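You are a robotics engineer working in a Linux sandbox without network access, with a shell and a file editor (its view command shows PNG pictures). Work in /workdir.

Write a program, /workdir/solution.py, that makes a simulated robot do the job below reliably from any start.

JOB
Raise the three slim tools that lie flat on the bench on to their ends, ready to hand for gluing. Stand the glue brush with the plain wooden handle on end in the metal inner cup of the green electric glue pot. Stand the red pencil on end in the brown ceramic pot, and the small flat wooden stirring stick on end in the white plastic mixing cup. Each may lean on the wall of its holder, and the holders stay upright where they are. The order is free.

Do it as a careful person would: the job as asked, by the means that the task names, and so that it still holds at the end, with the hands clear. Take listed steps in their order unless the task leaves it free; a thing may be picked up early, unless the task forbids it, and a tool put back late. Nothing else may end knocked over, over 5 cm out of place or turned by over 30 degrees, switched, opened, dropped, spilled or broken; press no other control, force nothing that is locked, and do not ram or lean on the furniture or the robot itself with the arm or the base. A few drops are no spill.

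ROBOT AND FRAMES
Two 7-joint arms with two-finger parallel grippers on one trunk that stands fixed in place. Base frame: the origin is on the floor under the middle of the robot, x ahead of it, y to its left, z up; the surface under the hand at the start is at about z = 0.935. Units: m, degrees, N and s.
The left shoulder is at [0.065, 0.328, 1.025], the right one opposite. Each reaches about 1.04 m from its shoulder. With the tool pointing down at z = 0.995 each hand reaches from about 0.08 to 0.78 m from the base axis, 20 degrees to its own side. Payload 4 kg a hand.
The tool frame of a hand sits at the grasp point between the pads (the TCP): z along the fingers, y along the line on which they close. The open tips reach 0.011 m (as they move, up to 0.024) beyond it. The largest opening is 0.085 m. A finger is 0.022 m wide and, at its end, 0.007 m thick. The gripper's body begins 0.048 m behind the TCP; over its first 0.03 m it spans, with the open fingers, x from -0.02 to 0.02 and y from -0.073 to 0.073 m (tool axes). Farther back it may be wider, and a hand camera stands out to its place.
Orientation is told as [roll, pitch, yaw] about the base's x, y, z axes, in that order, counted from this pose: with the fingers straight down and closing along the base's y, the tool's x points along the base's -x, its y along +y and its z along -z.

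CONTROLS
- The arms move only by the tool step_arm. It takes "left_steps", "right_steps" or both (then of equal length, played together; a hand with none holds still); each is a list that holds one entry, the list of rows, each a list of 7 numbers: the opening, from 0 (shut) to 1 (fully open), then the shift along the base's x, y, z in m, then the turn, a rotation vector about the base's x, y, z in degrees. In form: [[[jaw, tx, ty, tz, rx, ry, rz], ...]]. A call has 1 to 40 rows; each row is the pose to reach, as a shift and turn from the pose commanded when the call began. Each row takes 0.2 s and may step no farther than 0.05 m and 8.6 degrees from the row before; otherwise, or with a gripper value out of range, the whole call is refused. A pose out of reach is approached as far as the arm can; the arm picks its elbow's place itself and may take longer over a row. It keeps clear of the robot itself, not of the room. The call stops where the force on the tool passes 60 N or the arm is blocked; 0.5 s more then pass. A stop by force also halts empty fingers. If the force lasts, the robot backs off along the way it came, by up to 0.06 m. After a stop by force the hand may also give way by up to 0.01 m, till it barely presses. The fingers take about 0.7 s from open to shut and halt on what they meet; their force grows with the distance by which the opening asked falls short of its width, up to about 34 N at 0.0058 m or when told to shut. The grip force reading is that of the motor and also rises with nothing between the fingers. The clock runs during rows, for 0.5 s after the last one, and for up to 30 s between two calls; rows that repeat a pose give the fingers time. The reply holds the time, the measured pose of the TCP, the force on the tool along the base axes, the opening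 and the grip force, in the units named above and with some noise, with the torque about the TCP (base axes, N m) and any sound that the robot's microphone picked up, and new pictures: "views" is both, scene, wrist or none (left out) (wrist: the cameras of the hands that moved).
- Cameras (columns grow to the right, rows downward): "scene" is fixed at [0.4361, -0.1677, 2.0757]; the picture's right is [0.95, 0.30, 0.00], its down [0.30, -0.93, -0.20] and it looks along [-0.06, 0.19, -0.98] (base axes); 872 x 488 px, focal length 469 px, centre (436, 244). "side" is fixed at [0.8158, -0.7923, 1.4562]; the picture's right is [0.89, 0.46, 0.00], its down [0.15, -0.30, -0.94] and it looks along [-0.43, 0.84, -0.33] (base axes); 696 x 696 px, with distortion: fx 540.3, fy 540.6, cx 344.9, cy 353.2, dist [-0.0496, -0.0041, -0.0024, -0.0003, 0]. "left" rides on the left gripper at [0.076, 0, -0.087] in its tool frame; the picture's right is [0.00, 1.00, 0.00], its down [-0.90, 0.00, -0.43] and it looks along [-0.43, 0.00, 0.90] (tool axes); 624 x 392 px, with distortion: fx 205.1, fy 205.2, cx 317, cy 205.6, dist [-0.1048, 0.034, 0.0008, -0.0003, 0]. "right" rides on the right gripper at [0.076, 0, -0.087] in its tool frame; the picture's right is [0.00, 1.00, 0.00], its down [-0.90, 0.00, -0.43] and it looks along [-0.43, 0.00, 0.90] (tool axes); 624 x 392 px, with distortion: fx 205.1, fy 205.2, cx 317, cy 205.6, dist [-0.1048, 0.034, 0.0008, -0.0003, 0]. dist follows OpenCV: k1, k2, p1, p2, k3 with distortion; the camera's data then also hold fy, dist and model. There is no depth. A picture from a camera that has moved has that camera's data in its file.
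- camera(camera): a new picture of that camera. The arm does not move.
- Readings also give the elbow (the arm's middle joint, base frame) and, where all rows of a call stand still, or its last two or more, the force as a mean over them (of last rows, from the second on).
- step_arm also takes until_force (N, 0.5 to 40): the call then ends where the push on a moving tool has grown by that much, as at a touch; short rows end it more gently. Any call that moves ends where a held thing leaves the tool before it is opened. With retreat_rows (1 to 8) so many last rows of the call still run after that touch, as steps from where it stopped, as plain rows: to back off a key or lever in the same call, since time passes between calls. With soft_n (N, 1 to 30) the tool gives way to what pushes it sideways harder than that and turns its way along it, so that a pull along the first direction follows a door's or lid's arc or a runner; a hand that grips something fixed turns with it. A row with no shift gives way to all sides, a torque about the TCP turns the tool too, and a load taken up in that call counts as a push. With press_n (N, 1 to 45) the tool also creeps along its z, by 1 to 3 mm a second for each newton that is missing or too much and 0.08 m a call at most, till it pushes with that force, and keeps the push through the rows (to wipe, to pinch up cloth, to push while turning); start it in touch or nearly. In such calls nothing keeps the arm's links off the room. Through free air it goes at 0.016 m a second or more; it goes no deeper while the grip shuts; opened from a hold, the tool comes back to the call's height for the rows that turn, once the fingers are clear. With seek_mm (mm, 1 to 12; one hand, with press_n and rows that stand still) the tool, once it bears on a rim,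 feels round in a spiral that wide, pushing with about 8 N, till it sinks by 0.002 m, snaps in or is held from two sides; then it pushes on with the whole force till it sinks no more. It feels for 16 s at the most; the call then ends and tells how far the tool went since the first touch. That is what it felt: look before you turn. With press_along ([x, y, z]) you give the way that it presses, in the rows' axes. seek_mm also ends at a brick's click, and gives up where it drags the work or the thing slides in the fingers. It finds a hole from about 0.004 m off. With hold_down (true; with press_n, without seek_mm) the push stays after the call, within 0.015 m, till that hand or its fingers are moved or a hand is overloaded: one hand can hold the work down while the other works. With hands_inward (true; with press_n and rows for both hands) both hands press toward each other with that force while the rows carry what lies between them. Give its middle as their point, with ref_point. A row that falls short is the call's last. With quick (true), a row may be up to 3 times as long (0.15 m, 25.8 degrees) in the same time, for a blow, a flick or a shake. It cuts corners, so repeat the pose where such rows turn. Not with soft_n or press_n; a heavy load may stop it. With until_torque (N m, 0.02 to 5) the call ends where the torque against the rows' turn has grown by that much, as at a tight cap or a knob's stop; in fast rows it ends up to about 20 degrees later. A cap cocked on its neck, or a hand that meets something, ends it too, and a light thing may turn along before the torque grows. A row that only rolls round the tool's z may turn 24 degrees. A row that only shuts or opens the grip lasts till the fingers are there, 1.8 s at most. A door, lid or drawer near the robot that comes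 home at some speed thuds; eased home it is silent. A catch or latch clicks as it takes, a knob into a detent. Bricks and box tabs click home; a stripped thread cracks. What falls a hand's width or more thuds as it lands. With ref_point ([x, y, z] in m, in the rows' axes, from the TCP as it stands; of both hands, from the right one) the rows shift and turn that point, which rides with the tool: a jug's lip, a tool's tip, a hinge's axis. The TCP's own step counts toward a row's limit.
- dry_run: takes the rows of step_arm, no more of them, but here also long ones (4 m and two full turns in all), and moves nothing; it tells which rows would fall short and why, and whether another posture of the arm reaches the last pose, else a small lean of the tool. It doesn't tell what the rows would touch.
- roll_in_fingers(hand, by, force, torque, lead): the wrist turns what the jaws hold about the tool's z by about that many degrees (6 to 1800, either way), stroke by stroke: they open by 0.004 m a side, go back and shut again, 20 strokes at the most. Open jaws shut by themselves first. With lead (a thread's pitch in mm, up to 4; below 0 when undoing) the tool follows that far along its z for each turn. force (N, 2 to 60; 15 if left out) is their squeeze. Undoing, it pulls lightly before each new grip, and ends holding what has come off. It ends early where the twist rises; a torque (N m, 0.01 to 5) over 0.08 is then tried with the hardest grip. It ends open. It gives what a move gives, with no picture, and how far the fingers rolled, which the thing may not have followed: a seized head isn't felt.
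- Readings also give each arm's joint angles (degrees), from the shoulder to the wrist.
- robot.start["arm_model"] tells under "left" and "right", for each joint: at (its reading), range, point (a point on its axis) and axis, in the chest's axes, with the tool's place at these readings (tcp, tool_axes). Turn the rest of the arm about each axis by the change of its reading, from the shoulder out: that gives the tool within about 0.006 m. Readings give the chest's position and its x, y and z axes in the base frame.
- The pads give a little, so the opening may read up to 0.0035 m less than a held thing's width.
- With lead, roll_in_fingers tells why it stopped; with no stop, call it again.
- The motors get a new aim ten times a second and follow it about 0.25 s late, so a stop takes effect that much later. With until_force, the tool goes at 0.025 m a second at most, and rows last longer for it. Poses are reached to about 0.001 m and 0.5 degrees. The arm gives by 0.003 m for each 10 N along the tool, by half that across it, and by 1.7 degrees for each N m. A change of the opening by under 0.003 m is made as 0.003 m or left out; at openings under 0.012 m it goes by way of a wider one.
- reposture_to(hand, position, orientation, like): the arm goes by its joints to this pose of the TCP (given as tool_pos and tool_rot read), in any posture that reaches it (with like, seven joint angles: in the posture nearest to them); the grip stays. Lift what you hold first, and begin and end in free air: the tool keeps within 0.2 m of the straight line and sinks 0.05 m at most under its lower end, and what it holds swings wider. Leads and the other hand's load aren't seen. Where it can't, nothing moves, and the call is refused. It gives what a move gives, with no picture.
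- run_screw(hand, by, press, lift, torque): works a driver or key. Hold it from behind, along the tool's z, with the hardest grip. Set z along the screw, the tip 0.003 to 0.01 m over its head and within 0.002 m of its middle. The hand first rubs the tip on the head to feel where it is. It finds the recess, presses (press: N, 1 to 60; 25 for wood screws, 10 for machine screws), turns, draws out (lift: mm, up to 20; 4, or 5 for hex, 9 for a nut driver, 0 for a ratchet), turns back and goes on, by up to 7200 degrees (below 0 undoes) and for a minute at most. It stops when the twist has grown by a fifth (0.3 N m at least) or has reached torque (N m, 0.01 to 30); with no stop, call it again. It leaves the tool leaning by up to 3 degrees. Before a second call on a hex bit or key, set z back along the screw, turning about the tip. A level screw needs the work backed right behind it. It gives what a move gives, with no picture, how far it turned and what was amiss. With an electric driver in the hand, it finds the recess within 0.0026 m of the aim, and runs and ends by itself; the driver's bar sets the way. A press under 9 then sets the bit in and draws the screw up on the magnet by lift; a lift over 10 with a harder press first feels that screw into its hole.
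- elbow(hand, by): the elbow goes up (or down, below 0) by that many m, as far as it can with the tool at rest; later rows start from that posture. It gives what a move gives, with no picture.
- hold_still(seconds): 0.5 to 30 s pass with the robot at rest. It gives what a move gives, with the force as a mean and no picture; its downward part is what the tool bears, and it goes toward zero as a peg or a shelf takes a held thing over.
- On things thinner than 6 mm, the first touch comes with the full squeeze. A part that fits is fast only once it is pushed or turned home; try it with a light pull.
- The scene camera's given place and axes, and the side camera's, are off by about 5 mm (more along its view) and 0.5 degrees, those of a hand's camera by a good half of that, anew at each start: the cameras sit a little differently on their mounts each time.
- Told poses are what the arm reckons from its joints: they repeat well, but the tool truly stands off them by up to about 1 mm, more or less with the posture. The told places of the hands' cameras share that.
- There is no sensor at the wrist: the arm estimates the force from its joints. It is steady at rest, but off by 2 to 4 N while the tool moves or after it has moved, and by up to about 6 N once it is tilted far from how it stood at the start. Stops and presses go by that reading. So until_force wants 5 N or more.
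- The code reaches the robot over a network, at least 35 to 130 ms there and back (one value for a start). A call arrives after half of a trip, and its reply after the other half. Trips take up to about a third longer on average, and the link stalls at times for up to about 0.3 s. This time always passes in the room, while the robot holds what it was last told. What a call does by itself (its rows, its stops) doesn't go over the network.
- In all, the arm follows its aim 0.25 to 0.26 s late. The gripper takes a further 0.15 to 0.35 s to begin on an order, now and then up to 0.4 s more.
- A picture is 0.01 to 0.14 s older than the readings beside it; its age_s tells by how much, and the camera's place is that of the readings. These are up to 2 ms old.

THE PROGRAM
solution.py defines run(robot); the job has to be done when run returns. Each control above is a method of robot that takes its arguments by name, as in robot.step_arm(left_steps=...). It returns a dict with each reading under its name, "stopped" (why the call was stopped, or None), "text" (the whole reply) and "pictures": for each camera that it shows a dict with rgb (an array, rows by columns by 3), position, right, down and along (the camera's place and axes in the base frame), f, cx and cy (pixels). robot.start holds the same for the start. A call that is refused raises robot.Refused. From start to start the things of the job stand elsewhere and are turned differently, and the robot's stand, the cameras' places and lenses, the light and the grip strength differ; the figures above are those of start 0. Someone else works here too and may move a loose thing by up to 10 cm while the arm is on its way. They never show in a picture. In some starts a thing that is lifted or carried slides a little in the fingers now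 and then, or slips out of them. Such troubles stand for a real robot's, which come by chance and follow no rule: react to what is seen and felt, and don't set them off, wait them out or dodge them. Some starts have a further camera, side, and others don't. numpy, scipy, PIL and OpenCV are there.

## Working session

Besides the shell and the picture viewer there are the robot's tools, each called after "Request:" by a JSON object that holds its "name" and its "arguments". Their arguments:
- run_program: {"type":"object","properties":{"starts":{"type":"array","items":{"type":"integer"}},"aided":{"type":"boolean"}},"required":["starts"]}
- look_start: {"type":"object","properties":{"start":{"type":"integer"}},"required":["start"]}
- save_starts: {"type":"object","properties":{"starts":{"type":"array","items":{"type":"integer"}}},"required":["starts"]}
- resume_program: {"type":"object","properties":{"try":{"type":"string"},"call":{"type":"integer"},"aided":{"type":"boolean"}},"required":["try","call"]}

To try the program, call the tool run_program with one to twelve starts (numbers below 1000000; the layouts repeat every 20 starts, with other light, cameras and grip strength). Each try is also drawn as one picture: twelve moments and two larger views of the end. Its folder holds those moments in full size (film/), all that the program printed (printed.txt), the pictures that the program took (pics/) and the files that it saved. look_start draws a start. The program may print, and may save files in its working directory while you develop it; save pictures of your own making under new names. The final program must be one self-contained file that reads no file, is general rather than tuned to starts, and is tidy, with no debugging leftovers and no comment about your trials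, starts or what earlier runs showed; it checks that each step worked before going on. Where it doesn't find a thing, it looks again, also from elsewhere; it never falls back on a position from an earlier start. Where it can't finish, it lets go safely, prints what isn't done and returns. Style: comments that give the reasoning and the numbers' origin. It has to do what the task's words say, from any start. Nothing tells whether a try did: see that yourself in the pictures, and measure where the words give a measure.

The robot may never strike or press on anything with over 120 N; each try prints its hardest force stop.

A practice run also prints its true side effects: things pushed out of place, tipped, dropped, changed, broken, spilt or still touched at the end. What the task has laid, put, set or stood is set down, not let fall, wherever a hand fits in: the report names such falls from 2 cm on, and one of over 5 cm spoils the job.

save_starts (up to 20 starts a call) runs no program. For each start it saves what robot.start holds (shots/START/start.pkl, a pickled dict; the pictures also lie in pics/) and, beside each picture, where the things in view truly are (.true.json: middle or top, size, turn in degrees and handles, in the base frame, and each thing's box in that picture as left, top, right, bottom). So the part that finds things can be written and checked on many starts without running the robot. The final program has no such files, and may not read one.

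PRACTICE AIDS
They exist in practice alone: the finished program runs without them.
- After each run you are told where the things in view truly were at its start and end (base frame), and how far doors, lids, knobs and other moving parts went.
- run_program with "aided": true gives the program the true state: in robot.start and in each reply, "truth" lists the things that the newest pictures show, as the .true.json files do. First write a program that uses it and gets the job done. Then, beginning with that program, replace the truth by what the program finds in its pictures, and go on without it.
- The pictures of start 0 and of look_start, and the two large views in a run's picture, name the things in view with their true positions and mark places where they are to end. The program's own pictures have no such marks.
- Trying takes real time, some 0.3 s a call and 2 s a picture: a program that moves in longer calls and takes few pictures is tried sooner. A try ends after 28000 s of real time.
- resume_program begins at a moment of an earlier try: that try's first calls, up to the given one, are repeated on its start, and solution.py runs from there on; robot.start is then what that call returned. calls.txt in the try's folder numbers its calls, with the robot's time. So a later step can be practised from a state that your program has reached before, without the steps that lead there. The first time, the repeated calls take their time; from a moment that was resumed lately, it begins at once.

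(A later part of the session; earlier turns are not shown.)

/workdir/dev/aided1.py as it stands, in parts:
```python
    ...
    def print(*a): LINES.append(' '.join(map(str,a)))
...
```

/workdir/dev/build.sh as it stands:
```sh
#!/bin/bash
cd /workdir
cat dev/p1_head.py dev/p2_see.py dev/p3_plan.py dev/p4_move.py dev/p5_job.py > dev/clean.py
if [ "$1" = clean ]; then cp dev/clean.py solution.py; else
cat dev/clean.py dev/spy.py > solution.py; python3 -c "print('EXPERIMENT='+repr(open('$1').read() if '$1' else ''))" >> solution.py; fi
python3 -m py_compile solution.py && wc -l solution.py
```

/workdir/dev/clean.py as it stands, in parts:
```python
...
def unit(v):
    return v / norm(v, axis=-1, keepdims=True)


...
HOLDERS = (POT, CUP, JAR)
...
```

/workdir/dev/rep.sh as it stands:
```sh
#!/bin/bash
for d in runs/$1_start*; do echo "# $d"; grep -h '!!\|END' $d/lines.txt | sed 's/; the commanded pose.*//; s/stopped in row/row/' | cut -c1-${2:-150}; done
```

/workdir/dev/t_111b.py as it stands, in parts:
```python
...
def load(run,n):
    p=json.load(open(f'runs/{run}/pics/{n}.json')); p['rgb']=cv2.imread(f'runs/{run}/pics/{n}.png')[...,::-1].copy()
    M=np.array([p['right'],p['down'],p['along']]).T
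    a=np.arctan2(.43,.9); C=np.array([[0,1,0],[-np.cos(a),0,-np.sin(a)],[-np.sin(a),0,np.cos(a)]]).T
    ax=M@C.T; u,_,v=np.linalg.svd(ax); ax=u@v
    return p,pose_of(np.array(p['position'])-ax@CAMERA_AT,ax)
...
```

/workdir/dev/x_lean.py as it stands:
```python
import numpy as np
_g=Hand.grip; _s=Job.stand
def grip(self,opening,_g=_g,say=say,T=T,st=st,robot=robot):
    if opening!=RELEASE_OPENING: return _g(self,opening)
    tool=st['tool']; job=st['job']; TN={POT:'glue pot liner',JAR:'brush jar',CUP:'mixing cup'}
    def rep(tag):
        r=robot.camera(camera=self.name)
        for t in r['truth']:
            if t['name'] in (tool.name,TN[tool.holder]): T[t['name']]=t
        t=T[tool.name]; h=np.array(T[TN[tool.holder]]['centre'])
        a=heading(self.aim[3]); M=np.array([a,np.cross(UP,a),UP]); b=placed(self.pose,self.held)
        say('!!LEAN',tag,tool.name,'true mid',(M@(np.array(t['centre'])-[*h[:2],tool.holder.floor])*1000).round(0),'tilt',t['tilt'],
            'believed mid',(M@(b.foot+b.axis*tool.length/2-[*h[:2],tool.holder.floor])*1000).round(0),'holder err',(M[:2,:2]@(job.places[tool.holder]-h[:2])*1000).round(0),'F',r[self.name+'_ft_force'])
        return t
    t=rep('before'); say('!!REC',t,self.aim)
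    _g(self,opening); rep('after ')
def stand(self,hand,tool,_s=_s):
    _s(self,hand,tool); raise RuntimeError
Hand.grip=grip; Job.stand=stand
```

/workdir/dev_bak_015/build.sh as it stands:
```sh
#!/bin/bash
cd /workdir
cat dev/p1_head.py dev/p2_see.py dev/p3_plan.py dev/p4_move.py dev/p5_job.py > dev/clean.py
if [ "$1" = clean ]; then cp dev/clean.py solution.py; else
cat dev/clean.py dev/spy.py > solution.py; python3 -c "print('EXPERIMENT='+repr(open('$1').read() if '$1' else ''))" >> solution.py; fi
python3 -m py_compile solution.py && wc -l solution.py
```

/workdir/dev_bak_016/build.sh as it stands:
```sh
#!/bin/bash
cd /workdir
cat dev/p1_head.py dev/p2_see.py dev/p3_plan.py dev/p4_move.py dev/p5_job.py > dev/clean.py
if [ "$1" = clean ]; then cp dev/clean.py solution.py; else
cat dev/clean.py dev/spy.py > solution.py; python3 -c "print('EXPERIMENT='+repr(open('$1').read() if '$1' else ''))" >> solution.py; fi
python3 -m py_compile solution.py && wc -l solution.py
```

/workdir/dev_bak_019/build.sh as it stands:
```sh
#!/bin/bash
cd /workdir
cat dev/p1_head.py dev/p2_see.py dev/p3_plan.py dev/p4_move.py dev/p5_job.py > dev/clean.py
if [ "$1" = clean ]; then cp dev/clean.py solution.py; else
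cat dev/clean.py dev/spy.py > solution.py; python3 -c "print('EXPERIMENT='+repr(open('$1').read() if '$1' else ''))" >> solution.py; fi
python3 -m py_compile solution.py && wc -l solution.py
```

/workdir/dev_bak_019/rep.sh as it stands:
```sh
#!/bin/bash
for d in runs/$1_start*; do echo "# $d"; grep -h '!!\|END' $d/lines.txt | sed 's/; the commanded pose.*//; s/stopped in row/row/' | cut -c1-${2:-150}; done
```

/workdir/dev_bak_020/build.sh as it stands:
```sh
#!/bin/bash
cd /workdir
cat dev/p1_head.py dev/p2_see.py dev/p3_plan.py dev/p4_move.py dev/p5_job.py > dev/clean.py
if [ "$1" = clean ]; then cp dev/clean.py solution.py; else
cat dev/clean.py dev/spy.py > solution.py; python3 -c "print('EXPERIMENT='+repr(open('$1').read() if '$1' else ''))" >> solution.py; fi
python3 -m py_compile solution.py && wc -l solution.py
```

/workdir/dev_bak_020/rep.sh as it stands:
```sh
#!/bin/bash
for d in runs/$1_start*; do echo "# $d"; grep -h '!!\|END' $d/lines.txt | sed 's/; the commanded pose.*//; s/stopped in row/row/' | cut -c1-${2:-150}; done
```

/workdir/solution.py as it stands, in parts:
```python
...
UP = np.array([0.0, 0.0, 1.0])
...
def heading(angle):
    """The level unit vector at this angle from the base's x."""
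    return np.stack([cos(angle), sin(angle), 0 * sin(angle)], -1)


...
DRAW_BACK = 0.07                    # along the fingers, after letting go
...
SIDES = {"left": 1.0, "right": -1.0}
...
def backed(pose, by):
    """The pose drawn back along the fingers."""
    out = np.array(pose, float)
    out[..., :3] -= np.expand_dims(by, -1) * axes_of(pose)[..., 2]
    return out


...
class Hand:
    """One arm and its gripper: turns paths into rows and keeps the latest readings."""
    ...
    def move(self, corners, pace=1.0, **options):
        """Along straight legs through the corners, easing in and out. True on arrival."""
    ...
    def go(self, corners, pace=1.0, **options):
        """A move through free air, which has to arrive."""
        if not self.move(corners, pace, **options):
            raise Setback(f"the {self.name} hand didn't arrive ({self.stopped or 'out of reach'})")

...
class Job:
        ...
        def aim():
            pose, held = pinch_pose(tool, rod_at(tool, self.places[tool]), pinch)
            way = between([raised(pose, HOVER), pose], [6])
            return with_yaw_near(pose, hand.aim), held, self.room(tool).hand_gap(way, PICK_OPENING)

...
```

Request:
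{"name": "run_program", "arguments": {"starts": [120,125,127], "aided": true}}

```text
start 120: the program ran to its end; ended at 118 s after 51 calls; force stops 0; side effects: glue brush is still touched; picture: runs/031_start120/film.png
truly, at the start (base frame, m): glue brush middle [0.35, 0.233, 0.943], turned -90.0 degrees; glue pot liner middle [0.775, 0.15, 1.056], turned -90.0 degrees; stirring stick middle [0.369, 0.15, 0.938], turned -177.0 degrees; mixing cup middle [0.439, 0.02, 0.978], turned -39.0 degrees; pencil middle [0.393, -0.207, 0.939], turned 33.0 degrees; brush jar middle [0.423, -0.325, 0.977], turned 175.0 degrees; kitchen scale tare button middle [0.584, 0.425, 0.954], slid to -0.0 (shut 0.0, open 0.002); white keytop middle [0.65, -0.335, 0.956], turned -90.0 degrees; white keytop middle [0.65, -0.37, 0.956], turned -90.0 degrees; white keytop middle [0.65, -0.3, 0.956], turned -90.0 degrees; white keytop middle [0.65, -0.405, 0.956], turned -90.0 degrees; white keytop middle [0.65, -0.44, 0.956], turned -90.0 degrees; white keytop middle [0.65, -0.475, 0.956], turned -90.0 degrees; keytop rack middle [0.647, -0.44, 0.95], turned -90.0 degrees; white keytop middle [0.65, -0.51, 0.956], turned -90.0 degrees; white keytop middle [0.65, -0.545, 0.956], turned -90.0 degrees
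truly, at the end (base frame, m): glue brush middle [0.737, 0.165, 1.089], turned 80.0 degrees; glue pot liner middle [0.775, 0.15, 1.056], turned -90.0 degrees; stirring stick middle [0.369, 0.15, 0.938], turned -177.0 degrees; mixing cup middle [0.439, 0.02, 0.978], turned -39.0 degrees; pencil middle [0.393, -0.207, 0.939], turned 33.0 degrees; brush jar middle [0.423, -0.325, 0.977], turned 175.0 degrees; electric glue pot middle [0.757, 0.15, 0.997], turned -90.0 degrees; glue pot switch middle [0.664, 0.133, 0.982], turned to -14.0 degrees (shut -14.0, open 14.0); lid middle [0.77, 0.34, 1.039], turned -90.0 degrees; jar of glue pearls middle [0.77, 0.34, 0.989], turned -90.0 degrees; loose bare key middle [0.621, 0.027, 0.973], turned -90.0 degrees; loose bare key middle [0.588, 0.027, 0.973], turned -90.0 degrees; glue pot cord middle [0.922, 0.227, 0.986]; glue pot plug middle [0.963, 0.27, 1.105], turned -90.0 degrees; loose bare key middle [0.555, 0.027, 0.973], turned -90.0 degrees; key cradle middle [0.588, 0.015, 0.951], turned -90.0 degrees
truly, parts that move: kitchen scale tare button slides from 0 (shut) to 2 (open) mm: -0 at the start, -0 to -0 on the way, -0 at the end; dial turns from 0 (shut) to 355 (open) degrees: 0 at the start, 0 to 0 on the way, 0 at the end; glue pot switch turns from -14 (shut) to 14 (open) degrees: -14 at the start, -14 to -14 on the way, -14 at the end; liner thermometer needle turns from 0 (shut) to 270 (open) degrees: 0 at the start, 0 to 0 on the way, 0 at the end

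start 125: the program ran to its end; ended at 65 s after 32 calls; force stops 0; side effects: glue brush is still touched; picture: runs/031_start125/film.png
truly, at the start (base frame, m): glue brush middle [0.35, 0.233, 0.943], turned -90.0 degrees; glue pot liner middle [0.775, 0.15, 1.056], turned -90.0 degrees; stirring stick middle [0.344, -0.119, 0.938], turned 90.0 degrees; mixing cup middle [0.438, 0.138, 0.978], turned -134.0 degrees; pencil middle [0.413, -0.12, 0.939], turned -105.0 degrees; brush jar middle [0.442, -0.259, 0.977], turned -148.0 degrees; kitchen scale tare button middle [0.584, 0.425, 0.954], slid to -0.0 (shut 0.0, open 0.002); white keytop middle [0.65, -0.335, 0.956], turned -90.0 degrees; white keytop middle [0.65, -0.37, 0.956], turned -90.0 degrees; white keytop middle [0.65, -0.3, 0.956], turned -90.0 degrees; white keytop middle [0.65, -0.405, 0.956], turned -90.0 degrees; white keytop middle [0.65, -0.44, 0.956], turned -90.0 degrees; white keytop middle [0.65, -0.475, 0.956], turned -90.0 degrees; keytop rack middle [0.647, -0.44, 0.95], turned -90.0 degrees; white keytop middle [0.65, -0.51, 0.956], turned -90.0 degrees; white keytop middle [0.65, -0.545, 0.956], turned -90.0 degrees
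truly, at the end (base frame, m): glue brush middle [0.742, 0.14, 1.089], turned 110.0 degrees; glue pot liner middle [0.775, 0.15, 1.056], turned -90.0 degrees; stirring stick middle [0.344, -0.119, 0.938], turned 90.0 degrees; mixing cup middle [0.438, 0.138, 0.978], turned -134.0 degrees; pencil middle [0.413, -0.12, 0.939], turned -105.0 degrees; brush jar middle [0.442, -0.259, 0.977], turned -148.0 degrees; electric glue pot middle [0.757, 0.15, 0.997], turned -90.0 degrees; glue pot switch middle [0.664, 0.133, 0.982], turned to -14.0 degrees (shut -14.0, open 14.0); loose bare key middle [0.621, 0.027, 0.973], turned -90.0 degrees; lid middle [0.77, 0.34, 1.039], turned -90.0 degrees; loose bare key middle [0.588, 0.027, 0.973], turned -90.0 degrees; key cradle middle [0.588, 0.015, 0.951], turned -90.0 degrees; loose bare key middle [0.555, 0.027, 0.973], turned -90.0 degrees; jar of glue pearls middle [0.77, 0.34, 0.989], turned -90.0 degrees; glue pot cord middle [0.922, 0.227, 0.986]; brass weight middle [0.925, 0.08, 0.95], turned -90.0 degrees
truly, parts that move: kitchen scale tare button slides from 0 (shut) to 2 (open) mm: -0 at the start, -0 to -0 on the way, -0 at the end; glue pot switch turns from -14 (shut) to 14 (open) degrees: -14 at the start, -14 to -14 on the way, -14 at the end; dial turns from 0 (shut) to 355 (open) degrees: 0 at the start, 0 to 0 on the way, 0 at the end; liner thermometer needle turns from 0 (shut) to 270 (open) degrees: 0 at the start, 0 to 0 on the way, 0 at the end

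start 127: the program ran to its end; ended at 68 s after 35 calls; force stops 0; side effects: glue brush is still touched; picture: runs/031_start127/film.png
truly, at the start (base frame, m): glue brush middle [0.3, 0.183, 0.943], turned -90.0 degrees; glue pot liner middle [0.725, 0.1, 1.056], turned -90.0 degrees; stirring stick middle [0.346, -0.022, 0.938], turned -10.0 degrees; mixing cup middle [0.374, 0.088, 0.978], turned -9.0 degrees; pencil middle [0.365, -0.295, 0.939], turned -76.0 degrees; brush jar middle [0.406, -0.157, 0.977], turned 89.0 degrees; kitchen scale tare button middle [0.534, 0.375, 0.954], slid to -0.0 (shut 0.0, open 0.002); white keytop middle [0.6, -0.35, 0.956], turned -90.0 degrees; white keytop middle [0.6, -0.385, 0.956], turned -90.0 degrees; white keytop middle [0.6, -0.42, 0.956], turned -90.0 degrees; white keytop middle [0.6, -0.455, 0.956], turned -90.0 degrees; white keytop middle [0.6, -0.49, 0.956], turned -90.0 degrees; kitchen scale middle [0.62, 0.43, 0.944], turned -90.0 degrees; key lead middle [0.632, -0.262, 0.944], turned -90.0 degrees; white keytop middle [0.6, -0.525, 0.956], turned -90.0 degrees; keytop rack middle [0.597, -0.49, 0.95], turned -90.0 degrees
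truly, at the end (base frame, m): glue brush middle [0.696, 0.111, 1.089], turned 71.0 degrees; glue pot liner middle [0.725, 0.1, 1.056], turned -90.0 degrees; stirring stick middle [0.346, -0.022, 0.938], turned -10.0 degrees; mixing cup middle [0.374, 0.088, 0.978], turned -9.0 degrees; pencil middle [0.365, -0.295, 0.939], turned -76.0 degrees; brush jar middle [0.406, -0.157, 0.977], turned 89.0 degrees; electric glue pot middle [0.707, 0.1, 0.997], turned -90.0 degrees; glue pot switch middle [0.614, 0.083, 0.982], turned to -14.0 degrees (shut -14.0, open 14.0); lid middle [0.72, 0.29, 1.039], turned -90.0 degrees; jar of glue pearls middle [0.72, 0.29, 0.989], turned -90.0 degrees; loose bare key middle [0.571, -0.023, 0.973], turned -90.0 degrees; glue pot cord middle [0.872, 0.177, 0.986]; loose bare key middle [0.538, -0.023, 0.973], turned -90.0 degrees; glue pot plug middle [0.913, 0.22, 1.105], turned -90.0 degrees; key cradle middle [0.538, -0.035, 0.951], turned -90.0 degrees; loose bare key middle [0.505, -0.023, 0.973], turned -90.0 degrees
truly, parts that move: kitchen scale tare button slides from 0 (shut) to 2 (open) mm: -0 at the start, -0 to -0 on the way, -0 at the end; glue pot switch turns from -14 (shut) to 14 (open) degrees: -14 at the start, -14 to -14 on the way, -14 at the end; dial turns from 0 (shut) to 355 (open) degrees: 0 at the start, 0 to 0 on the way, 0 at the end; jacket thermometer needle turns from 0 (shut) to 270 (open) degrees: 0 at the start, 0 to 0 on the way, 0 at the end
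```

```bash
cd /workdir && bash dev/build.sh clean; bash dev/rep.sh 031 520 | grep -v CRASH
```

```text
1318 solution.py
# runs/031_start120
  45.5 !!STOP fetch/lift row 6 (left hand): the held thing left the tool
  45.5 !!PRINT Setback with the glue brush: the left hand didn't arrive (row 6 (left hand): the held thing left the tool
 118.3 !!STOP stand/stand row 13 (left hand): the force on the tool changed by as much as was asked
 118.3 END cpu 22 [('glue brush', 7), ('stirring stick', 0), ('pencil', 0)]
# runs/031_start125
  64.9 !!STOP stand/stand row 11 (left hand): the force on the tool changed by as much as was asked
  64.9 END cpu 6 [('glue brush', 8), ('stirring stick', 0), ('pencil', 0)]
# runs/031_start127
  67.4 !!STOP stand/stand row 10 (left hand): the force on the tool changed by as much as was asked
  67.4 END cpu 7 [('glue brush', 5), ('stirring stick', 0), ('pencil', 0)]
```

```bash
cd /workdir && tail -22 runs/031_start125/lines.txt | cut -c1-200
```

```text
  File "solution.py", line 1318, in run
    Job(robot).run()
    ~~~~~~~~~~~~~~^^
  File "solution.py", line 1302, in run
    if tool not in self.standing and self.attempt(tool):
                                     ~~~~~~~~~~~~^^^^^^
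  File "solution.py", line 1365, in g
    r=f(self,*a,**k); post(self,r,*a); return r
  File "solution.py", line 1284, in attempt
    self.stand(hand, tool)
    ~~~~~~~~~~^^^^^^^^^^^^
  File "<string>", line 18, in stand
  File "solution.py", line 1365, in g
    r=f(self,*a,**k); post(self,r,*a); return r
  File "solution.py", line 1268, in stand
    hand.grip(RELEASE_OPENING)
    ~~~~~~~~~^^^^^^^^^^^^^^^^^
  File "<string>", line 15, in grip
  File "<string>", line 13, in rep
KeyError: 'left_ft_force'

  64.9 END cpu 6 [('glue brush', 8), ('stirring stick', 0), ('pencil', 0)]
```

```bash
cd /workdir && sed -i "s/,'F',r\[self.name+'_ft_force'\])/)/; s/^Hand.grip=grip; Job.stand=stand/Hand.grip=grip/" dev/x_lean.py && bash dev/build.sh dev/x_lean.py
```

```text
1410 solution.py
```

Request:
{"name": "run_program", "arguments": {"starts": [120,121,125,127], "aided": true}}

```text
start 120: the program ran to its end; ended at 184 s after 106 calls; force stops 0; side effects: none; picture: runs/032_start120/film.png
truly, at the start (base frame, m): glue brush middle [0.35, 0.233, 0.943], turned -90.0 degrees; glue pot liner middle [0.775, 0.15, 1.056], turned -90.0 degrees; stirring stick middle [0.369, 0.15, 0.938], turned -177.0 degrees; mixing cup middle [0.439, 0.02, 0.978], turned -39.0 degrees; pencil middle [0.393, -0.207, 0.939], turned 33.0 degrees; brush jar middle [0.423, -0.325, 0.977], turned 175.0 degrees; kitchen scale tare button middle [0.584, 0.425, 0.954], slid to -0.0 (shut 0.0, open 0.002); white keytop middle [0.65, -0.335, 0.956], turned -90.0 degrees; white keytop middle [0.65, -0.37, 0.956], turned -90.0 degrees; white keytop middle [0.65, -0.3, 0.956], turned -90.0 degrees; white keytop middle [0.65, -0.405, 0.956], turned -90.0 degrees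; white keytop middle [0.65, -0.44, 0.956], turned -90.0 degrees; white keytop middle [0.65, -0.475, 0.956], turned -90.0 degrees; keytop rack middle [0.647, -0.44, 0.95], turned -90.0 degrees; white keytop middle [0.65, -0.51, 0.956], turned -90.0 degrees; white keytop middle [0.65, -0.545, 0.956], turned -90.0 degrees
truly, at the end (base frame, m): glue brush middle [0.742, 0.177, 1.088], turned 56.0 degrees; glue pot liner middle [0.775, 0.15, 1.056], turned -90.0 degrees; stirring stick middle [0.431, 0.05, 1.019], turned 102.0 degrees; mixing cup middle [0.439, 0.019, 0.978], turned -39.0 degrees; pencil middle [0.41, -0.306, 1.024], turned -50.0 degrees; brush jar middle [0.423, -0.325, 0.977], turned 175.0 degrees; white keytop middle [0.65, -0.475, 0.956], turned -90.0 degrees; white keytop middle [0.65, -0.44, 0.956], turned -90.0 degrees; white keytop middle [0.65, -0.51, 0.956], turned -90.0 degrees; white keytop middle [0.65, -0.405, 0.956], turned -90.0 degrees; white keytop middle [0.65, -0.545, 0.956], turned -90.0 degrees; white keytop middle [0.65, -0.37, 0.956], turned -90.0 degrees; white keytop middle [0.65, -0.58, 0.956], turned -90.0 degrees; white keytop middle [0.65, -0.335, 0.956], turned -90.0 degrees; keytop rack middle [0.647, -0.44, 0.95], turned -90.0 degrees; white keytop middle [0.65, -0.3, 0.956], turned -90.0 degrees
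truly, parts that move: kitchen scale tare button slides from 0 (shut) to 2 (open) mm: -0 at the start, -0 to -0 on the way, -0 at the end; dial turns from 0 (shut) to 355 (open) degrees: 0 at the start, 0 to 0 on the way, 0 at the end; glue pot switch turns from -14 (shut) to 14 (open) degrees: -14 at the start, -14 to -14 on the way, -14 at the end; liner thermometer needle turns from 0 (shut) to 270 (open) degrees: 0 at the start, 0 to 0 on the way, 0 at the end; jacket thermometer needle turns from 0 (shut) to 270 (open) degrees: 0 at the start, 0 to 0 on the way, 0 at the end

start 121: the program ran to its end; ended at 257 s after 137 calls; force stops 0; side effects: none; picture: runs/032_start121/film.png
truly, at the start (base frame, m): glue brush middle [0.3, 0.233, 0.943], turned -90.0 degrees; glue pot liner middle [0.725, 0.15, 1.056], turned -90.0 degrees; stirring stick middle [0.339, -0.058, 0.938], turned -154.0 degrees; mixing cup middle [0.266, 0.103, 0.978], turned 83.0 degrees; pencil middle [0.262, -0.362, 0.939], turned 68.0 degrees; brush jar middle [0.28, -0.206, 0.977], turned -3.0 degrees; kitchen scale tare button middle [0.534, 0.425, 0.954], slid to -0.0 (shut 0.0, open 0.002); white keytop middle [0.6, -0.335, 0.956], turned -90.0 degrees; white keytop middle [0.6, -0.37, 0.956], turned -90.0 degrees; white keytop middle [0.6, -0.3, 0.956], turned -90.0 degrees; white keytop middle [0.6, -0.405, 0.956], turned -90.0 degrees; white keytop middle [0.6, -0.44, 0.956], turned -90.0 degrees; white keytop middle [0.6, -0.475, 0.956], turned -90.0 degrees; keytop rack middle [0.597, -0.44, 0.95], turned -90.0 degrees; white keytop middle [0.6, -0.51, 0.956], turned -90.0 degrees; white keytop middle [0.6, -0.545, 0.956], turned -90.0 degrees
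truly, at the end (base frame, m): glue brush middle [0.685, 0.137, 1.087], turned 103.0 degrees; glue pot liner middle [0.725, 0.15, 1.056], turned -90.0 degrees; stirring stick middle [0.277, 0.085, 1.006], turned -58.0 degrees; mixing cup middle [0.266, 0.103, 0.978], turned 83.0 degrees; pencil middle [0.28, -0.229, 1.024], turned -91.0 degrees; brush jar middle [0.28, -0.206, 0.977], turned -3.0 degrees; kitchen scale tare button middle [0.534, 0.425, 0.954], slid to -0.0 (shut 0.0, open 0.002); white keytop middle [0.6, -0.475, 0.956], turned -90.0 degrees; white keytop middle [0.6, -0.44, 0.956], turned -90.0 degrees; white keytop middle [0.6, -0.51, 0.956], turned -90.0 degrees; white keytop middle [0.6, -0.405, 0.956], turned -90.0 degrees; white keytop middle [0.6, -0.545, 0.956], turned -90.0 degrees; white keytop middle [0.6, -0.37, 0.956], turned -90.0 degrees; polishing rag middle [0.362, 0.745, 0.938], its own corners [[0.251, 0.832, 0.938], [0.278, 0.635, 0.941], [0.473, 0.661, 0.939], [0.449, 0.855, 0.938]], 100% lying open; white keytop middle [0.6, -0.58, 0.956], turned -90.0 degrees; white keytop middle [0.6, -0.335, 0.956], turned -90.0 degrees
truly, parts that move: kitchen scale tare button slides from 0 (shut) to 2 (open) mm: -0 at the start, -0 to -0 on the way, -0 at the end; glue pot switch turns from -14 (shut) to 14 (open) degrees: -14 at the start, -14 to -14 on the way, -14 at the end; jacket thermometer needle turns from 0 (shut) to 270 (open) degrees: 0 at the start, 0 to 0 on the way, 0 at the end; dial turns from 0 (shut) to 355 (open) degrees: 0 at the start, 0 to 0 on the way, 0 at the end

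start 125: the program ran to its end; ended at 206 s after 105 calls; force stops 0; side effects: none; picture: runs/032_start125/film.png
truly, at the start (base frame, m): glue brush middle [0.35, 0.233, 0.943], turned -90.0 degrees; glue pot liner middle [0.775, 0.15, 1.056], turned -90.0 degrees; stirring stick middle [0.344, -0.119, 0.938], turned 90.0 degrees; mixing cup middle [0.438, 0.138, 0.978], turned -134.0 degrees; pencil middle [0.413, -0.12, 0.939], turned -105.0 degrees; brush jar middle [0.442, -0.259, 0.977], turned -148.0 degrees; kitchen scale tare button middle [0.584, 0.425, 0.954], slid to -0.0 (shut 0.0, open 0.002); white keytop middle [0.65, -0.335, 0.956], turned -90.0 degrees; white keytop middle [0.65, -0.37, 0.956], turned -90.0 degrees; white keytop middle [0.65, -0.3, 0.956], turned -90.0 degrees; white keytop middle [0.65, -0.405, 0.956], turned -90.0 degrees; white keytop middle [0.65, -0.44, 0.956], turned -90.0 degrees; white keytop middle [0.65, -0.475, 0.956], turned -90.0 degrees; keytop rack middle [0.647, -0.44, 0.95], turned -90.0 degrees; white keytop middle [0.65, -0.51, 0.956], turned -90.0 degrees; white keytop middle [0.65, -0.545, 0.956], turned -90.0 degrees
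truly, at the end (base frame, m): glue brush middle [0.752, 0.145, 1.065], turned 132.0 degrees; glue pot liner middle [0.775, 0.15, 1.056], turned -90.0 degrees; stirring stick middle [0.438, 0.107, 1.019], turned -89.0 degrees; mixing cup middle [0.437, 0.138, 0.978], turned -134.0 degrees; pencil middle [0.436, -0.281, 1.024], turned -114.0 degrees; brush jar middle [0.442, -0.259, 0.977], turned -148.0 degrees; kitchen scale tare button middle [0.584, 0.425, 0.954], slid to -0.0 (shut 0.0, open 0.002); polishing rag middle [0.412, 0.745, 0.938], its own corners [[0.301, 0.832, 0.938], [0.328, 0.635, 0.941], [0.523, 0.661, 0.939], [0.499, 0.855, 0.938]], 100% lying open; white keytop middle [0.65, -0.475, 0.956], turned -90.0 degrees; white keytop middle [0.65, -0.44, 0.956], turned -90.0 degrees; white keytop middle [0.65, -0.51, 0.956], turned -90.0 degrees; white keytop middle [0.65, -0.405, 0.956], turned -90.0 degrees; white keytop middle [0.65, -0.545, 0.956], turned -90.0 degrees; white keytop middle [0.65, -0.37, 0.956], turned -90.0 degrees; white keytop middle [0.65, -0.58, 0.956], turned -90.0 degrees; white keytop middle [0.65, -0.335, 0.956], turned -90.0 degrees
truly, parts that move: kitchen scale tare button slides from 0 (shut) to 2 (open) mm: -0 at the start, -0 to -0 on the way, -0 at the end; glue pot switch turns from -14 (shut) to 14 (open) degrees: -14 at the start, -14 to -14 on the way, -14 at the end; dial turns from 0 (shut) to 355 (open) degrees: 0 at the start, 0 to 0 on the way, 0 at the end; liner thermometer needle turns from 0 (shut) to 270 (open) degrees: 0 at the start, 0 to 0 on the way, 0 at the end; jacket thermometer needle turns from 0 (shut) to 270 (open) degrees: 0 at the start, 0 to 0 on the way, 0 at the end

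start 127: the program ran to its end; ended at 199 s after 112 calls; force stops 0; side effects: none; picture: runs/032_start127/film.png
truly, at the start (base frame, m): glue brush middle [0.3, 0.183, 0.943], turned -90.0 degrees; glue pot liner middle [0.725, 0.1, 1.056], turned -90.0 degrees; stirring stick middle [0.346, -0.022, 0.938], turned -10.0 degrees; mixing cup middle [0.374, 0.088, 0.978], turned -9.0 degrees; pencil middle [0.365, -0.295, 0.939], turned -76.0 degrees; brush jar middle [0.406, -0.157, 0.977], turned 89.0 degrees; kitchen scale tare button middle [0.534, 0.375, 0.954], slid to -0.0 (shut 0.0, open 0.002); white keytop middle [0.6, -0.35, 0.956], turned -90.0 degrees; white keytop middle [0.6, -0.385, 0.956], turned -90.0 degrees; white keytop middle [0.6, -0.42, 0.956], turned -90.0 degrees; white keytop middle [0.6, -0.455, 0.956], turned -90.0 degrees; white keytop middle [0.6, -0.49, 0.956], turned -90.0 degrees; kitchen scale middle [0.62, 0.43, 0.944], turned -90.0 degrees; key lead middle [0.632, -0.262, 0.944], turned -90.0 degrees; white keytop middle [0.6, -0.525, 0.956], turned -90.0 degrees; keytop rack middle [0.597, -0.49, 0.95], turned -90.0 degrees
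truly, at the end (base frame, m): glue brush middle [0.704, 0.109, 1.066], turned 70.0 degrees; glue pot liner middle [0.725, 0.1, 1.056], turned -90.0 degrees; stirring stick middle [0.386, 0.054, 1.019], turned 109.0 degrees; mixing cup middle [0.376, 0.084, 0.978], turned -7.0 degrees; pencil middle [0.405, -0.18, 1.025], turned 86.0 degrees; brush jar middle [0.406, -0.157, 0.977], turned 89.0 degrees; kitchen scale tare button middle [0.534, 0.375, 0.954], slid to -0.0 (shut 0.0, open 0.002); polishing rag middle [0.362, 0.695, 0.938], its own corners [[0.251, 0.782, 0.938], [0.278, 0.585, 0.941], [0.473, 0.611, 0.939], [0.449, 0.805, 0.938]], 100% lying open; white keytop middle [0.6, -0.455, 0.956], turned -90.0 degrees; white keytop middle [0.6, -0.49, 0.956], turned -90.0 degrees; white keytop middle [0.6, -0.42, 0.956], turned -90.0 degrees; white keytop middle [0.6, -0.525, 0.956], turned -90.0 degrees; white keytop middle [0.6, -0.385, 0.956], turned -90.0 degrees; white keytop middle [0.6, -0.56, 0.956], turned -90.0 degrees; white keytop middle [0.6, -0.35, 0.956], turned -90.0 degrees; white keytop middle [0.6, -0.595, 0.956], turned -90.0 degrees
truly, parts that move: kitchen scale tare button slides from 0 (shut) to 2 (open) mm: -0 at the start, -0 to -0 on the way, -0 at the end; glue pot switch turns from -14 (shut) to 14 (open) degrees: -14 at the start, -14 to -14 on the way, -14 at the end; dial turns from 0 (shut) to 355 (open) degrees: 0 at the start, 0 to 0 on the way, 0 at the end; jacket thermometer needle turns from 0 (shut) to 270 (open) degrees: 0 at the start, 0 to 0 on the way, 0 at the end
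```

```bash
cd /workdir && bash dev/build.sh clean; bash dev/rep.sh 032 520 | grep 'LEAN\|#\|END\|CRASH'; grep -h REC runs/032_start120/lines.txt
```

```text
1318 solution.py
# runs/032_start120
  63.0 !!LEAN before glue brush true mid [-38.  -2. 100.] tilt 7 believed mid [-38.  -2. 102.] holder err [ 1. -2.]
  65.3 !!LEAN after  glue brush true mid [-43.  -2. 100.] tilt 9 believed mid [-38.  -2. 102.] holder err [ 1. -2.]
 123.9 !!LEAN before stirring stick true mid [-32.  -1.  79.] tilt 98 believed mid [-32.  -1.  80.] holder err [ 0. -1.]
 126.2 !!LEAN after  stirring stick true mid [-32.  -1.  79.] tilt 97 believed mid [-32.  -1.  80.] holder err [-1. -1.]
 168.3 !!LEAN before pencil true mid [-18.   3.  85.] tilt 95 believed mid [-18.   3.  79.] holder err [1. 3.]
 170.6 !!LEAN after  pencil true mid [-23.   3.  84.] tilt 99 believed mid [-18.   3.  78.] holder err [1. 3.]
 180.8 END cpu 20 [('glue brush', 9), ('stirring stick', 97), ('pencil', 99)]
# runs/032_start121
 106.1 !!LEAN before glue brush true mid [-33.  -2. 100.] tilt 6 believed mid [-32.  -2. 105.] holder err [ 7. -2.]
 108.5 !!LEAN after  glue brush true mid [-42.  -1.  98.] tilt 13 believed mid [-32.  -2. 105.] holder err [ 7. -2.]
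 183.6 !!LEAN before stirring stick true mid [-30.   2.  78.] tilt 99 believed mid [-31.   1.  83.] holder err [1. 1.]
 185.9 !!LEAN after  stirring stick true mid [-21.   2.  66.] tilt 125 believed mid [-30.   1.  82.] holder err [1. 1.]
 240.1 !!LEAN before pencil true mid [-17.   0.  85.] tilt 95 believed mid [-18.  -0.  94.] holder err [ 1. -1.]
 242.4 !!LEAN after  pencil true mid [-23.  -1.  84.] tilt 99 believed mid [-18.  -0.  94.] holder err [ 1. -1.]
 253.8 END cpu 28 [('glue brush', 13), ('stirring stick', 125), ('pencil', 99)]
# runs/032_start125
  64.5 !!LEAN before glue brush true mid [-36.  -0. 100.] tilt 8 believed mid [-36.  -0. 101.] holder err [ 4. -0.]
  66.9 !!LEAN after  glue brush true mid [-23.   3.  76.] tilt 43 believed mid [-35.  -0. 101.] holder err [ 4. -0.]
 122.1 !!LEAN before stirring stick true mid [-32.  -1.  79.] tilt 98 believed mid [-31.  -0.  78.] holder err [ 0. -0.]
 124.6 !!LEAN after  stirring stick true mid [-31.  -1.  79.] tilt 97 believed mid [-31.  -1.  78.] holder err [ 0. -1.]
 187.7 !!LEAN before pencil true mid [-17.  -1.  85.] tilt 95 believed mid [-19.  -0.  91.] holder err [-0. -0.]
 190.1 !!LEAN after  pencil true mid [-23.   0.  84.] tilt 98 believed mid [-19.  -0.  91.] holder err [-0. -0.]
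 202.3 END cpu 19 [('glue brush', 43), ('stirring stick', 97), ('pencil', 98)]
# runs/032_start127
  67.2 !!LEAN before glue brush true mid [-32.   0. 100.] tilt 7 believed mid [-35.   1. 103.] holder err [4. 0.]
  69.4 !!LEAN after  glue brush true mid [-23.   1.  78.] tilt 42 believed mid [-35.   1. 103.] holder err [4. 0.]
 130.9 !!LEAN before stirring stick true mid [-29.   1.  79.] tilt 95 believed mid [-30.  -1.  80.] holder err [ 1. -1.]
 133.2 !!LEAN after  stirring stick true mid [-32.   0.  79.] tilt 96 believed mid [-30.  -1.  80.] holder err [ 1. -1.]
 180.6 !!LEAN before pencil true mid [-22.  -1.  86.] tilt 95 believed mid [-23.  -2.  77.] holder err [-4. -2.]
 182.9 !!LEAN after  pencil true mid [-23.  -1.  85.] tilt 96 believed mid [-23.  -2.  78.] holder err [-4. -2.]
 196.4 END cpu 22 [('glue brush', 42), ('stirring stick', 96), ('pencil', 96)]
  63.0 !!REC {'name': 'glue brush', 'centre': [0.745, 0.174, 1.089], 'size': [0.016, 0.016, 0.2], 'yaw': 56.0, 'tilt': 7, 'foot_top_z': [0.988, 1.189]} [  0.727   0.19    1.134 -42.213 -82.202   0.19 ]
 123.9 !!REC {'name': 'stirring stick', 'centre': [0.431, 0.051, 1.019], 'size': [0.16, 0.012, 0.006], 'yaw': 101.0, 'tilt': 98, 'foot_top_z': [0.939, 1.098]} [  0.425   0.082   1.075 -77.416 -67.2     0.078]
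 168.3 !!REC {'name': 'pencil', 'centre': [0.413, -0.31, 1.025], 'size': [0.172, 0.008, 0.008], 'yaw': -49.0, 'tilt': 95, 'foot_top_z': [0.939, 1.111]} [  0.396  -0.291   1.053 -47.504 -80.7     0.   ]
```

```bash
cd /workdir && cat > dev/t_bias.py <<'E'
import sys,glob,pickle,numpy as np
sys.path.insert(0,'dev')
from clean import *
np.set_printoptions(precision=1,suppress=True,linewidth=200)
TN={'glue pot':'glue pot liner','brown pot':'brush jar','mixing cup':'mixing cup'}
R={};keep=[]
for d in sorted(glob.glob('runs/0*_start*')):
    if int(d[5:8])<14: continue
    try: M=pickle.load(open(d+'/matches.pkl','rb')); L=pickle.load(open(d+'/log.pkl','rb'))
    except Exception as e: continue
    for n,name,near,reach,s,p in M:
        if name not in TN or n is None: continue
        ch,tool,hand,pose,op,pic,T=L[n]
        if hand is None or TN[name] not in T or s<.45: continue
        t=np.array(T[TN[name]]['centre'][:2]); e=p[:2]-t
        if norm(e)>.02: continue
        sight=t-np.array(pic['position'][:2]); a=unit(sight); H=[h for h in HOLDERS if h.name==name][0]
        slant=np.degrees(np.arctan2(norm(sight),pic['position'][2]-H.rim))
        kind='bring' if 'bring' in ch else 'steep' if slant<20 else 'other'
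        R.setdefault((name,kind),[]).append([1000*e@a,1000*(a[0]*e[1]-a[1]*e[0]),slant,1000*e[0],1000*e[1]])
        if kind=='bring': keep.append((d,name,pic,pose,op,t))
for k,v in sorted(R.items()):
    v=np.array(v); print(k,len(v),'mean',v.mean(0),'sd',v.std(0))
pickle.dump(keep,open('dev/bring_views.pkl','wb'))
E
python dev/t_bias.py
```

```text
('brown pot', 'bring') 76 mean [-1.4 -0.7 43.8  0.1 -1.2] sd [3.4 2.5 0.9 2.6 3.5]
('brown pot', 'other') 208 mean [-0.2 -0.1 40.  -0.1 -0.2] sd [3.4 2.3 9.  2.9 2.9]
('brown pot', 'steep') 78 mean [-0.6 -0.8  5.6 -0.1 -0.1] sd [2.3 2.6 6.8 2.3 2.8]
('glue pot', 'bring') 110 mean [-2.3 -0.7 44.4 -2.4  0. ] sd [3.6 1.7 1.  3.3 2.2]
('glue pot', 'other') 122 mean [-2.9 -1.1 58.  -2.3  0.1] sd [3.8 2.2 8.9 3.4 3.5]
('glue pot', 'steep') 3 mean [ 3.5  0.8 18.8  3.6 -0.2] sd [1.9 1.1 0.6 2.1 0.4]
('mixing cup', 'bring') 83 mean [-1.2 -0.1 43.6 -0.5 -0.4] sd [3.6 2.4 1.5 2.6 3.6]
('mixing cup', 'other') 276 mean [-0.6  0.4 39.7 -0.3  0.3] sd [ 4.   2.3 10.   3.1  3.4]
('mixing cup', 'steep') 64 mean [-1.2  0.5 10.5 -0.1  1.4] sd [2.2 2.3 7.9 1.9 2.5]
```

```bash
cd /workdir && awk '$2>55 && $2<70' runs/032_start125/calls.txt | tr '\n' ';'; echo; awk '$2>58 && $2<72' runs/032_start127/calls.txt | tr '\n' ';'; echo; awk '$2>175 && $2<188' runs/032_start121/calls.txt | tr '\n' ';'; echo; grep -h 'REC' runs/032_start125/lines.txt runs/032_start127/lines.txt runs/032_start121/lines.txt | cut -c1-220; grep ' plan' runs/032_start12[157]/lines.txt | cut -c1-110
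cat > dev/x_rel.py <<'E'

def run(robot):
    np.set_printoptions(precision=3,suppress=True,linewidth=200)
    h=[Hand(robot,n) for n in SIDES]; h=[x for x in h if x.opening<.03][0]; h.jaw=0.0
    def rep(tag):
        r=robot.camera(camera=h.name); T={t['name']:t for t in r['truth']}
        t,c=T[NAME],np.array(T[HOLD]['centre']); a=heading(h.aim[3]); M=np.array([a,np.cross(UP,a),UP])
        print(tag,(M@(np.array(t['centre'])-[*c[:2],0.9885 if 'brush' in NAME else .94])*1000).round(0),t['tilt'],c,round(h.opening,4))
    def back(by,up=0): h.move([h.aim+np.r_[-by*heading(h.aim[3])+up*UP,0,0,0]],0.05)
    rep('start')
    exec(STEPS)
    h.go([backed(h.aim,DRAW_BACK)],0.5); rep('end')
E
cat > dev/rel.sh <<'E'
#!/bin/bash
cd /workdir; bash dev/build.sh clean >/dev/null; cat dev/x_rel.py >> solution.py
if [ $1 = b ]; then echo "NAME,HOLD='glue brush','glue pot liner'" >> solution.py; else echo "NAME,HOLD='stirring stick','mixing cup'" >> solution.py; fi
echo "STEPS='''$2'''" >> solution.py
E
bash dev/rel.sh b "for o in (.011,.013,.016,.02,.04): h.grip(o); rep(o)"
```

```text
25 55.3 s step_arm;26 55.4 s camera;27 55.5 s camera;28 61.8 s step_arm;29 64.5 s step_arm;30 64.7 s camera;31 64.8 s camera;32 66.9 s step_arm;33 67.0 s camera;34 68.8 s step_arm;35 69.0 s camera;
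28 58.5 s step_arm;29 58.6 s camera;30 58.7 s camera;31 64.9 s step_arm;32 67.2 s step_arm;33 67.3 s camera;34 67.4 s camera;35 69.4 s step_arm;36 69.4 s camera;37 71.2 s step_arm;38 71.2 s camera;
89 175.8 s step_arm;90 175.9 s camera;91 176.0 s camera;92 181.4 s step_arm;93 183.6 s step_arm;94 183.7 s camera;95 183.8 s camera;96 185.9 s step_arm;97 186.0 s camera;98 187.8 s step_arm;99 187.9 s camera;
  64.5 !!REC {'name': 'glue brush', 'centre': [0.741, 0.138, 1.089], 'size': [0.016, 0.016, 0.2], 'yaw': 112.0, 'tilt': 8, 'foot_top_z': [0.988, 1.189]} [  0.718   0.13    1.133  19.102 -82.1    -0.027]
 122.1 !!REC {'name': 'stirring stick', 'centre': [0.439, 0.106, 1.019], 'size': [0.16, 0.012, 0.006], 'yaw': -92.0, 'tilt': 98, 'foot_top_z': [0.939, 1.098]} [   0.439    0.078    1.055 -269.376  -82.81    -0.388]
 187.7 !!REC {'name': 'pencil', 'centre': [0.439, -0.276, 1.025], 'size': [0.172, 0.008, 0.008], 'yaw': -114.0, 'tilt': 95, 'foot_top_z': [0.939, 1.111]} [   0.431   -0.303    1.067 -284.585  -81.002   -0.188]
  67.2 !!REC {'name': 'glue brush', 'centre': [0.695, 0.112, 1.089], 'size': [0.016, 0.016, 0.2], 'yaw': 71.0, 'tilt': 7, 'foot_top_z': [0.988, 1.189]} [  0.669   0.122   1.141 -21.216 -67.      0.078]
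 130.9 !!REC {'name': 'stirring stick', 'centre': [0.385, 0.056, 1.019], 'size': [0.16, 0.012, 0.006], 'yaw': 112.0, 'tilt': 95, 'foot_top_z': [0.939, 1.099]} [   0.397    0.025    1.089 -251.024  -67.       0.117]
 180.6 !!REC {'name': 'pencil', 'centre': [0.405, -0.179, 1.026], 'size': [0.172, 0.008, 0.008], 'yaw': 89.0, 'tilt': 95, 'foot_top_z': [0.94, 1.112]} [  0.403  -0.206   1.053  83.906 -80.7     0.   ]
 106.1 !!REC {'name': 'glue brush', 'centre': [0.694, 0.139, 1.089], 'size': [0.016, 0.016, 0.2], 'yaw': 100.0, 'tilt': 6, 'foot_top_z': [0.988, 1.189]} [  0.671   0.132   1.137  16.096 -82.5     0.065]
 183.6 !!REC {'name': 'stirring stick', 'centre': [0.282, 0.078, 1.018], 'size': [0.16, 0.012, 0.006], 'yaw': -54.0, 'tilt': 99, 'foot_top_z': [0.939, 1.098]} [   0.3      0.053    1.065 -234.362  -67.601   -0.191]
 240.1 !!REC {'name': 'pencil', 'centre': [0.279, -0.223, 1.025], 'size': [0.172, 0.008, 0.008], 'yaw': -91.0, 'tilt': 95, 'foot_top_z': [0.939, 1.111]} [  0.278  -0.25    1.092  87.695 -95.499  -0.105]
runs/032_start121/lines.txt:  32.9  plan glue brush left (False, 15, 0.04, False) [13.0, -22.0, -14.0, 121.0, 
runs/032_start121/lines.txt:  75.4  plan glue brush left (False, 15, 0.04, False) [34.0, -22.0, -0.0, 122.0, 8
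runs/032_start121/lines.txt: 124.5  plan stirring stick right (True, 15, 0.047, False) [29.0, -6.0, -20.0, 111
runs/032_start121/lines.txt: 155.9  plan stirring stick right (True, 30, 0.034, False) [51.0, -12.0, -9.0, 121
runs/032_start121/lines.txt: 215.1  plan pencil right (False, 0, 0.06, False) [-130.0, 11.0, -144.0, 112.0, 7.
runs/032_start125/lines.txt:  32.4  plan glue brush left (False, 15, 0.04, False) [14.0, -16.0, -11.0, 118.0, 
runs/032_start125/lines.txt:  94.0  plan stirring stick right (False, 15, 0.034, False) [44.0, 18.0, -8.0, 84.
runs/032_start125/lines.txt: 157.0  plan pencil right (True, 15, 0.032, False) [-47.0, 21.0, -83.0, 99.0, 12.0
runs/032_start127/lines.txt:  36.5  plan glue brush left (False, 30, 0.04, False) [-70.0, 20.0, -154.0, 126.0,
runs/032_start127/lines.txt:  88.8  plan stirring stick right (False, 30, 0.047, False) [50.0, 11.0, -34.0, 10
runs/032_start127/lines.txt: 103.3  plan stirring stick right (False, 30, 0.06, False) [56.0, 20.0, -33.0, 92.
runs/032_start127/lines.txt: 153.4  plan pencil right (False, 15, 0.032, False) [91.0, -0.0, 64.0, 106.0, 15.0
```

Request:
{"name": "resume_program", "arguments": {"try": "032_start125", "call": 29, "aided": true}}

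```text
start 125: the program ran to its end; ended at 76 s after 13 calls; force stops 0; side effects: none; picture: runs/033_start125/film.png
truly, at the start (base frame, m): glue brush middle [0.35, 0.233, 0.943], turned -90.0 degrees; glue pot liner middle [0.775, 0.15, 1.056], turned -90.0 degrees; stirring stick middle [0.344, -0.119, 0.938], turned 90.0 degrees; mixing cup middle [0.438, 0.138, 0.978], turned -134.0 degrees; pencil middle [0.413, -0.12, 0.939], turned -105.0 degrees; brush jar middle [0.442, -0.259, 0.977], turned -148.0 degrees; kitchen scale tare button middle [0.584, 0.425, 0.954], slid to -0.0 (shut 0.0, open 0.002); white keytop middle [0.65, -0.335, 0.956], turned -90.0 degrees; white keytop middle [0.65, -0.37, 0.956], turned -90.0 degrees; white keytop middle [0.65, -0.3, 0.956], turned -90.0 degrees; white keytop middle [0.65, -0.405, 0.956], turned -90.0 degrees; white keytop middle [0.65, -0.44, 0.956], turned -90.0 degrees; white keytop middle [0.65, -0.475, 0.956], turned -90.0 degrees; keytop rack middle [0.647, -0.44, 0.95], turned -90.0 degrees; white keytop middle [0.65, -0.51, 0.956], turned -90.0 degrees; white keytop middle [0.65, -0.545, 0.956], turned -90.0 degrees
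truly, at the end (base frame, m): glue brush middle [0.736, 0.137, 1.087], turned 114.0 degrees; glue pot liner middle [0.775, 0.15, 1.056], turned -90.0 degrees; stirring stick middle [0.344, -0.119, 0.938], turned 90.0 degrees; mixing cup middle [0.438, 0.138, 0.978], turned -134.0 degrees; pencil middle [0.413, -0.12, 0.939], turned -105.0 degrees; brush jar middle [0.442, -0.259, 0.977], turned -148.0 degrees; glue pot switch middle [0.664, 0.133, 0.982], turned to -14.0 degrees (shut -14.0, open 14.0); jacket thermometer needle middle [0.663, 0.18, 0.983], turned to 0.0 degrees (shut 0.0, open 270.0); electric glue pot middle [0.757, 0.15, 0.997], turned -90.0 degrees; loose bare key middle [0.621, 0.027, 0.973], turned -90.0 degrees; loose bare key middle [0.588, 0.027, 0.973], turned -90.0 degrees; loose bare key middle [0.555, 0.027, 0.973], turned -90.0 degrees; key cradle middle [0.588, 0.015, 0.951], turned -90.0 degrees; lid middle [0.77, 0.34, 1.039], turned -90.0 degrees; spare capstan middle [0.693, -0.095, 0.944], turned 94.0 degrees; spare capstan middle [0.677, -0.089, 0.944], turned -90.0 degrees
truly, parts that move: kitchen scale tare button slides from 0 (shut) to 2 (open) mm: -0 at the start, -0 to -0 on the way, -0 at the end; glue pot switch turns from -14 (shut) to 14 (open) degrees: -14 at the start, -14 to -14 on the way, -14 at the end; dial turns from 0 (shut) to 355 (open) degrees: 0 at the start, 0 to 0 on the way, 0 at the end; jacket thermometer needle turns from 0 (shut) to 270 (open) degrees: 0 at the start, 0 to 0 on the way, 0 at the end
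start [-36.  -0. 100.] 8 [0.775 0.15  1.056] 0.0131
0.011 [-35.   0. 100.] 7 [0.775 0.15  1.056] 0.0131
0.013 [-41.   0.  98.] 13 [0.775 0.15  1.056] 0.0131
0.016 [-41.   0.  98.] 13 [0.775 0.15  1.056] 0.0161
0.02 [-41.   0.  98.] 13 [0.775 0.15  1.056] 0.02
0.04 [-41.   0.  98.] 13 [0.775 0.15  1.056] 0.04
end [-41.   0.  98.] 13 [0.775 0.15  1.056] 0.04
```

Request:
{"name": "resume_program", "arguments": {"try": "032_start127", "call": 32, "aided": true}}

```text
start 127: the program ran to its end; ended at 79 s after 13 calls; force stops 0; side effects: none; picture: runs/034_start127/film.png
truly, at the start (base frame, m): glue brush middle [0.3, 0.183, 0.943], turned -90.0 degrees; glue pot liner middle [0.725, 0.1, 1.056], turned -90.0 degrees; stirring stick middle [0.346, -0.022, 0.938], turned -10.0 degrees; mixing cup middle [0.374, 0.088, 0.978], turned -9.0 degrees; pencil middle [0.365, -0.295, 0.939], turned -76.0 degrees; brush jar middle [0.406, -0.157, 0.977], turned 89.0 degrees; kitchen scale tare button middle [0.534, 0.375, 0.954], slid to -0.0 (shut 0.0, open 0.002); white keytop middle [0.6, -0.35, 0.956], turned -90.0 degrees; white keytop middle [0.6, -0.385, 0.956], turned -90.0 degrees; white keytop middle [0.6, -0.42, 0.956], turned -90.0 degrees; white keytop middle [0.6, -0.455, 0.956], turned -90.0 degrees; white keytop middle [0.6, -0.49, 0.956], turned -90.0 degrees; kitchen scale middle [0.62, 0.43, 0.944], turned -90.0 degrees; key lead middle [0.632, -0.262, 0.944], turned -90.0 degrees; white keytop middle [0.6, -0.525, 0.956], turned -90.0 degrees; keytop rack middle [0.597, -0.49, 0.95], turned -90.0 degrees
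truly, at the end (base frame, m): glue brush middle [0.686, 0.115, 1.087], turned 73.0 degrees; glue pot liner middle [0.725, 0.1, 1.056], turned -90.0 degrees; stirring stick middle [0.346, -0.022, 0.938], turned -10.0 degrees; mixing cup middle [0.374, 0.088, 0.978], turned -9.0 degrees; pencil middle [0.365, -0.295, 0.939], turned -76.0 degrees; brush jar middle [0.406, -0.157, 0.977], turned 89.0 degrees; jacket thermometer needle middle [0.613, 0.13, 0.983], turned to 0.0 degrees (shut 0.0, open 270.0); glue pot switch middle [0.614, 0.083, 0.982], turned to -14.0 degrees (shut -14.0, open 14.0); electric glue pot middle [0.707, 0.1, 0.997], turned -90.0 degrees; lid middle [0.72, 0.29, 1.039], turned -90.0 degrees; jar of glue pearls middle [0.72, 0.29, 0.989], turned -90.0 degrees; loose bare key middle [0.571, -0.023, 0.973], turned -90.0 degrees; loose bare key middle [0.538, -0.023, 0.973], turned -90.0 degrees; loose bare key middle [0.505, -0.023, 0.973], turned -90.0 degrees; key cradle middle [0.538, -0.035, 0.951], turned -90.0 degrees; glue pot cord middle [0.872, 0.177, 0.986]
truly, parts that move: kitchen scale tare button slides from 0 (shut) to 2 (open) mm: -0 at the start, -0 to -0 on the way, -0 at the end; glue pot switch turns from -14 (shut) to 14 (open) degrees: -14 at the start, -14 to -14 on the way, -14 at the end; dial turns from 0 (shut) to 355 (open) degrees: 0 at the start, 0 to 0 on the way, 0 at the end; jacket thermometer needle turns from 0 (shut) to 270 (open) degrees: 0 at the start, 0 to 0 on the way, 0 at the end
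start [-32.   0. 100.] 7 [0.725 0.1   1.056] 0.0119
0.011 [-42.  -0.  98.] 15 [0.725 0.1   1.056] 0.0124
0.013 [-42.  -0.  98.] 15 [0.725 0.1   1.056] 0.0124
0.016 [-42.  -0.  98.] 15 [0.725 0.1   1.056] 0.0157
0.02 [-42.  -0.  98.] 15 [0.725 0.1   1.056] 0.0197
0.04 [-42.  -0.  98.] 15 [0.725 0.1   1.056] 0.0408
end [-42.  -0.  98.] 15 [0.725 0.1   1.056] 0.0408
```

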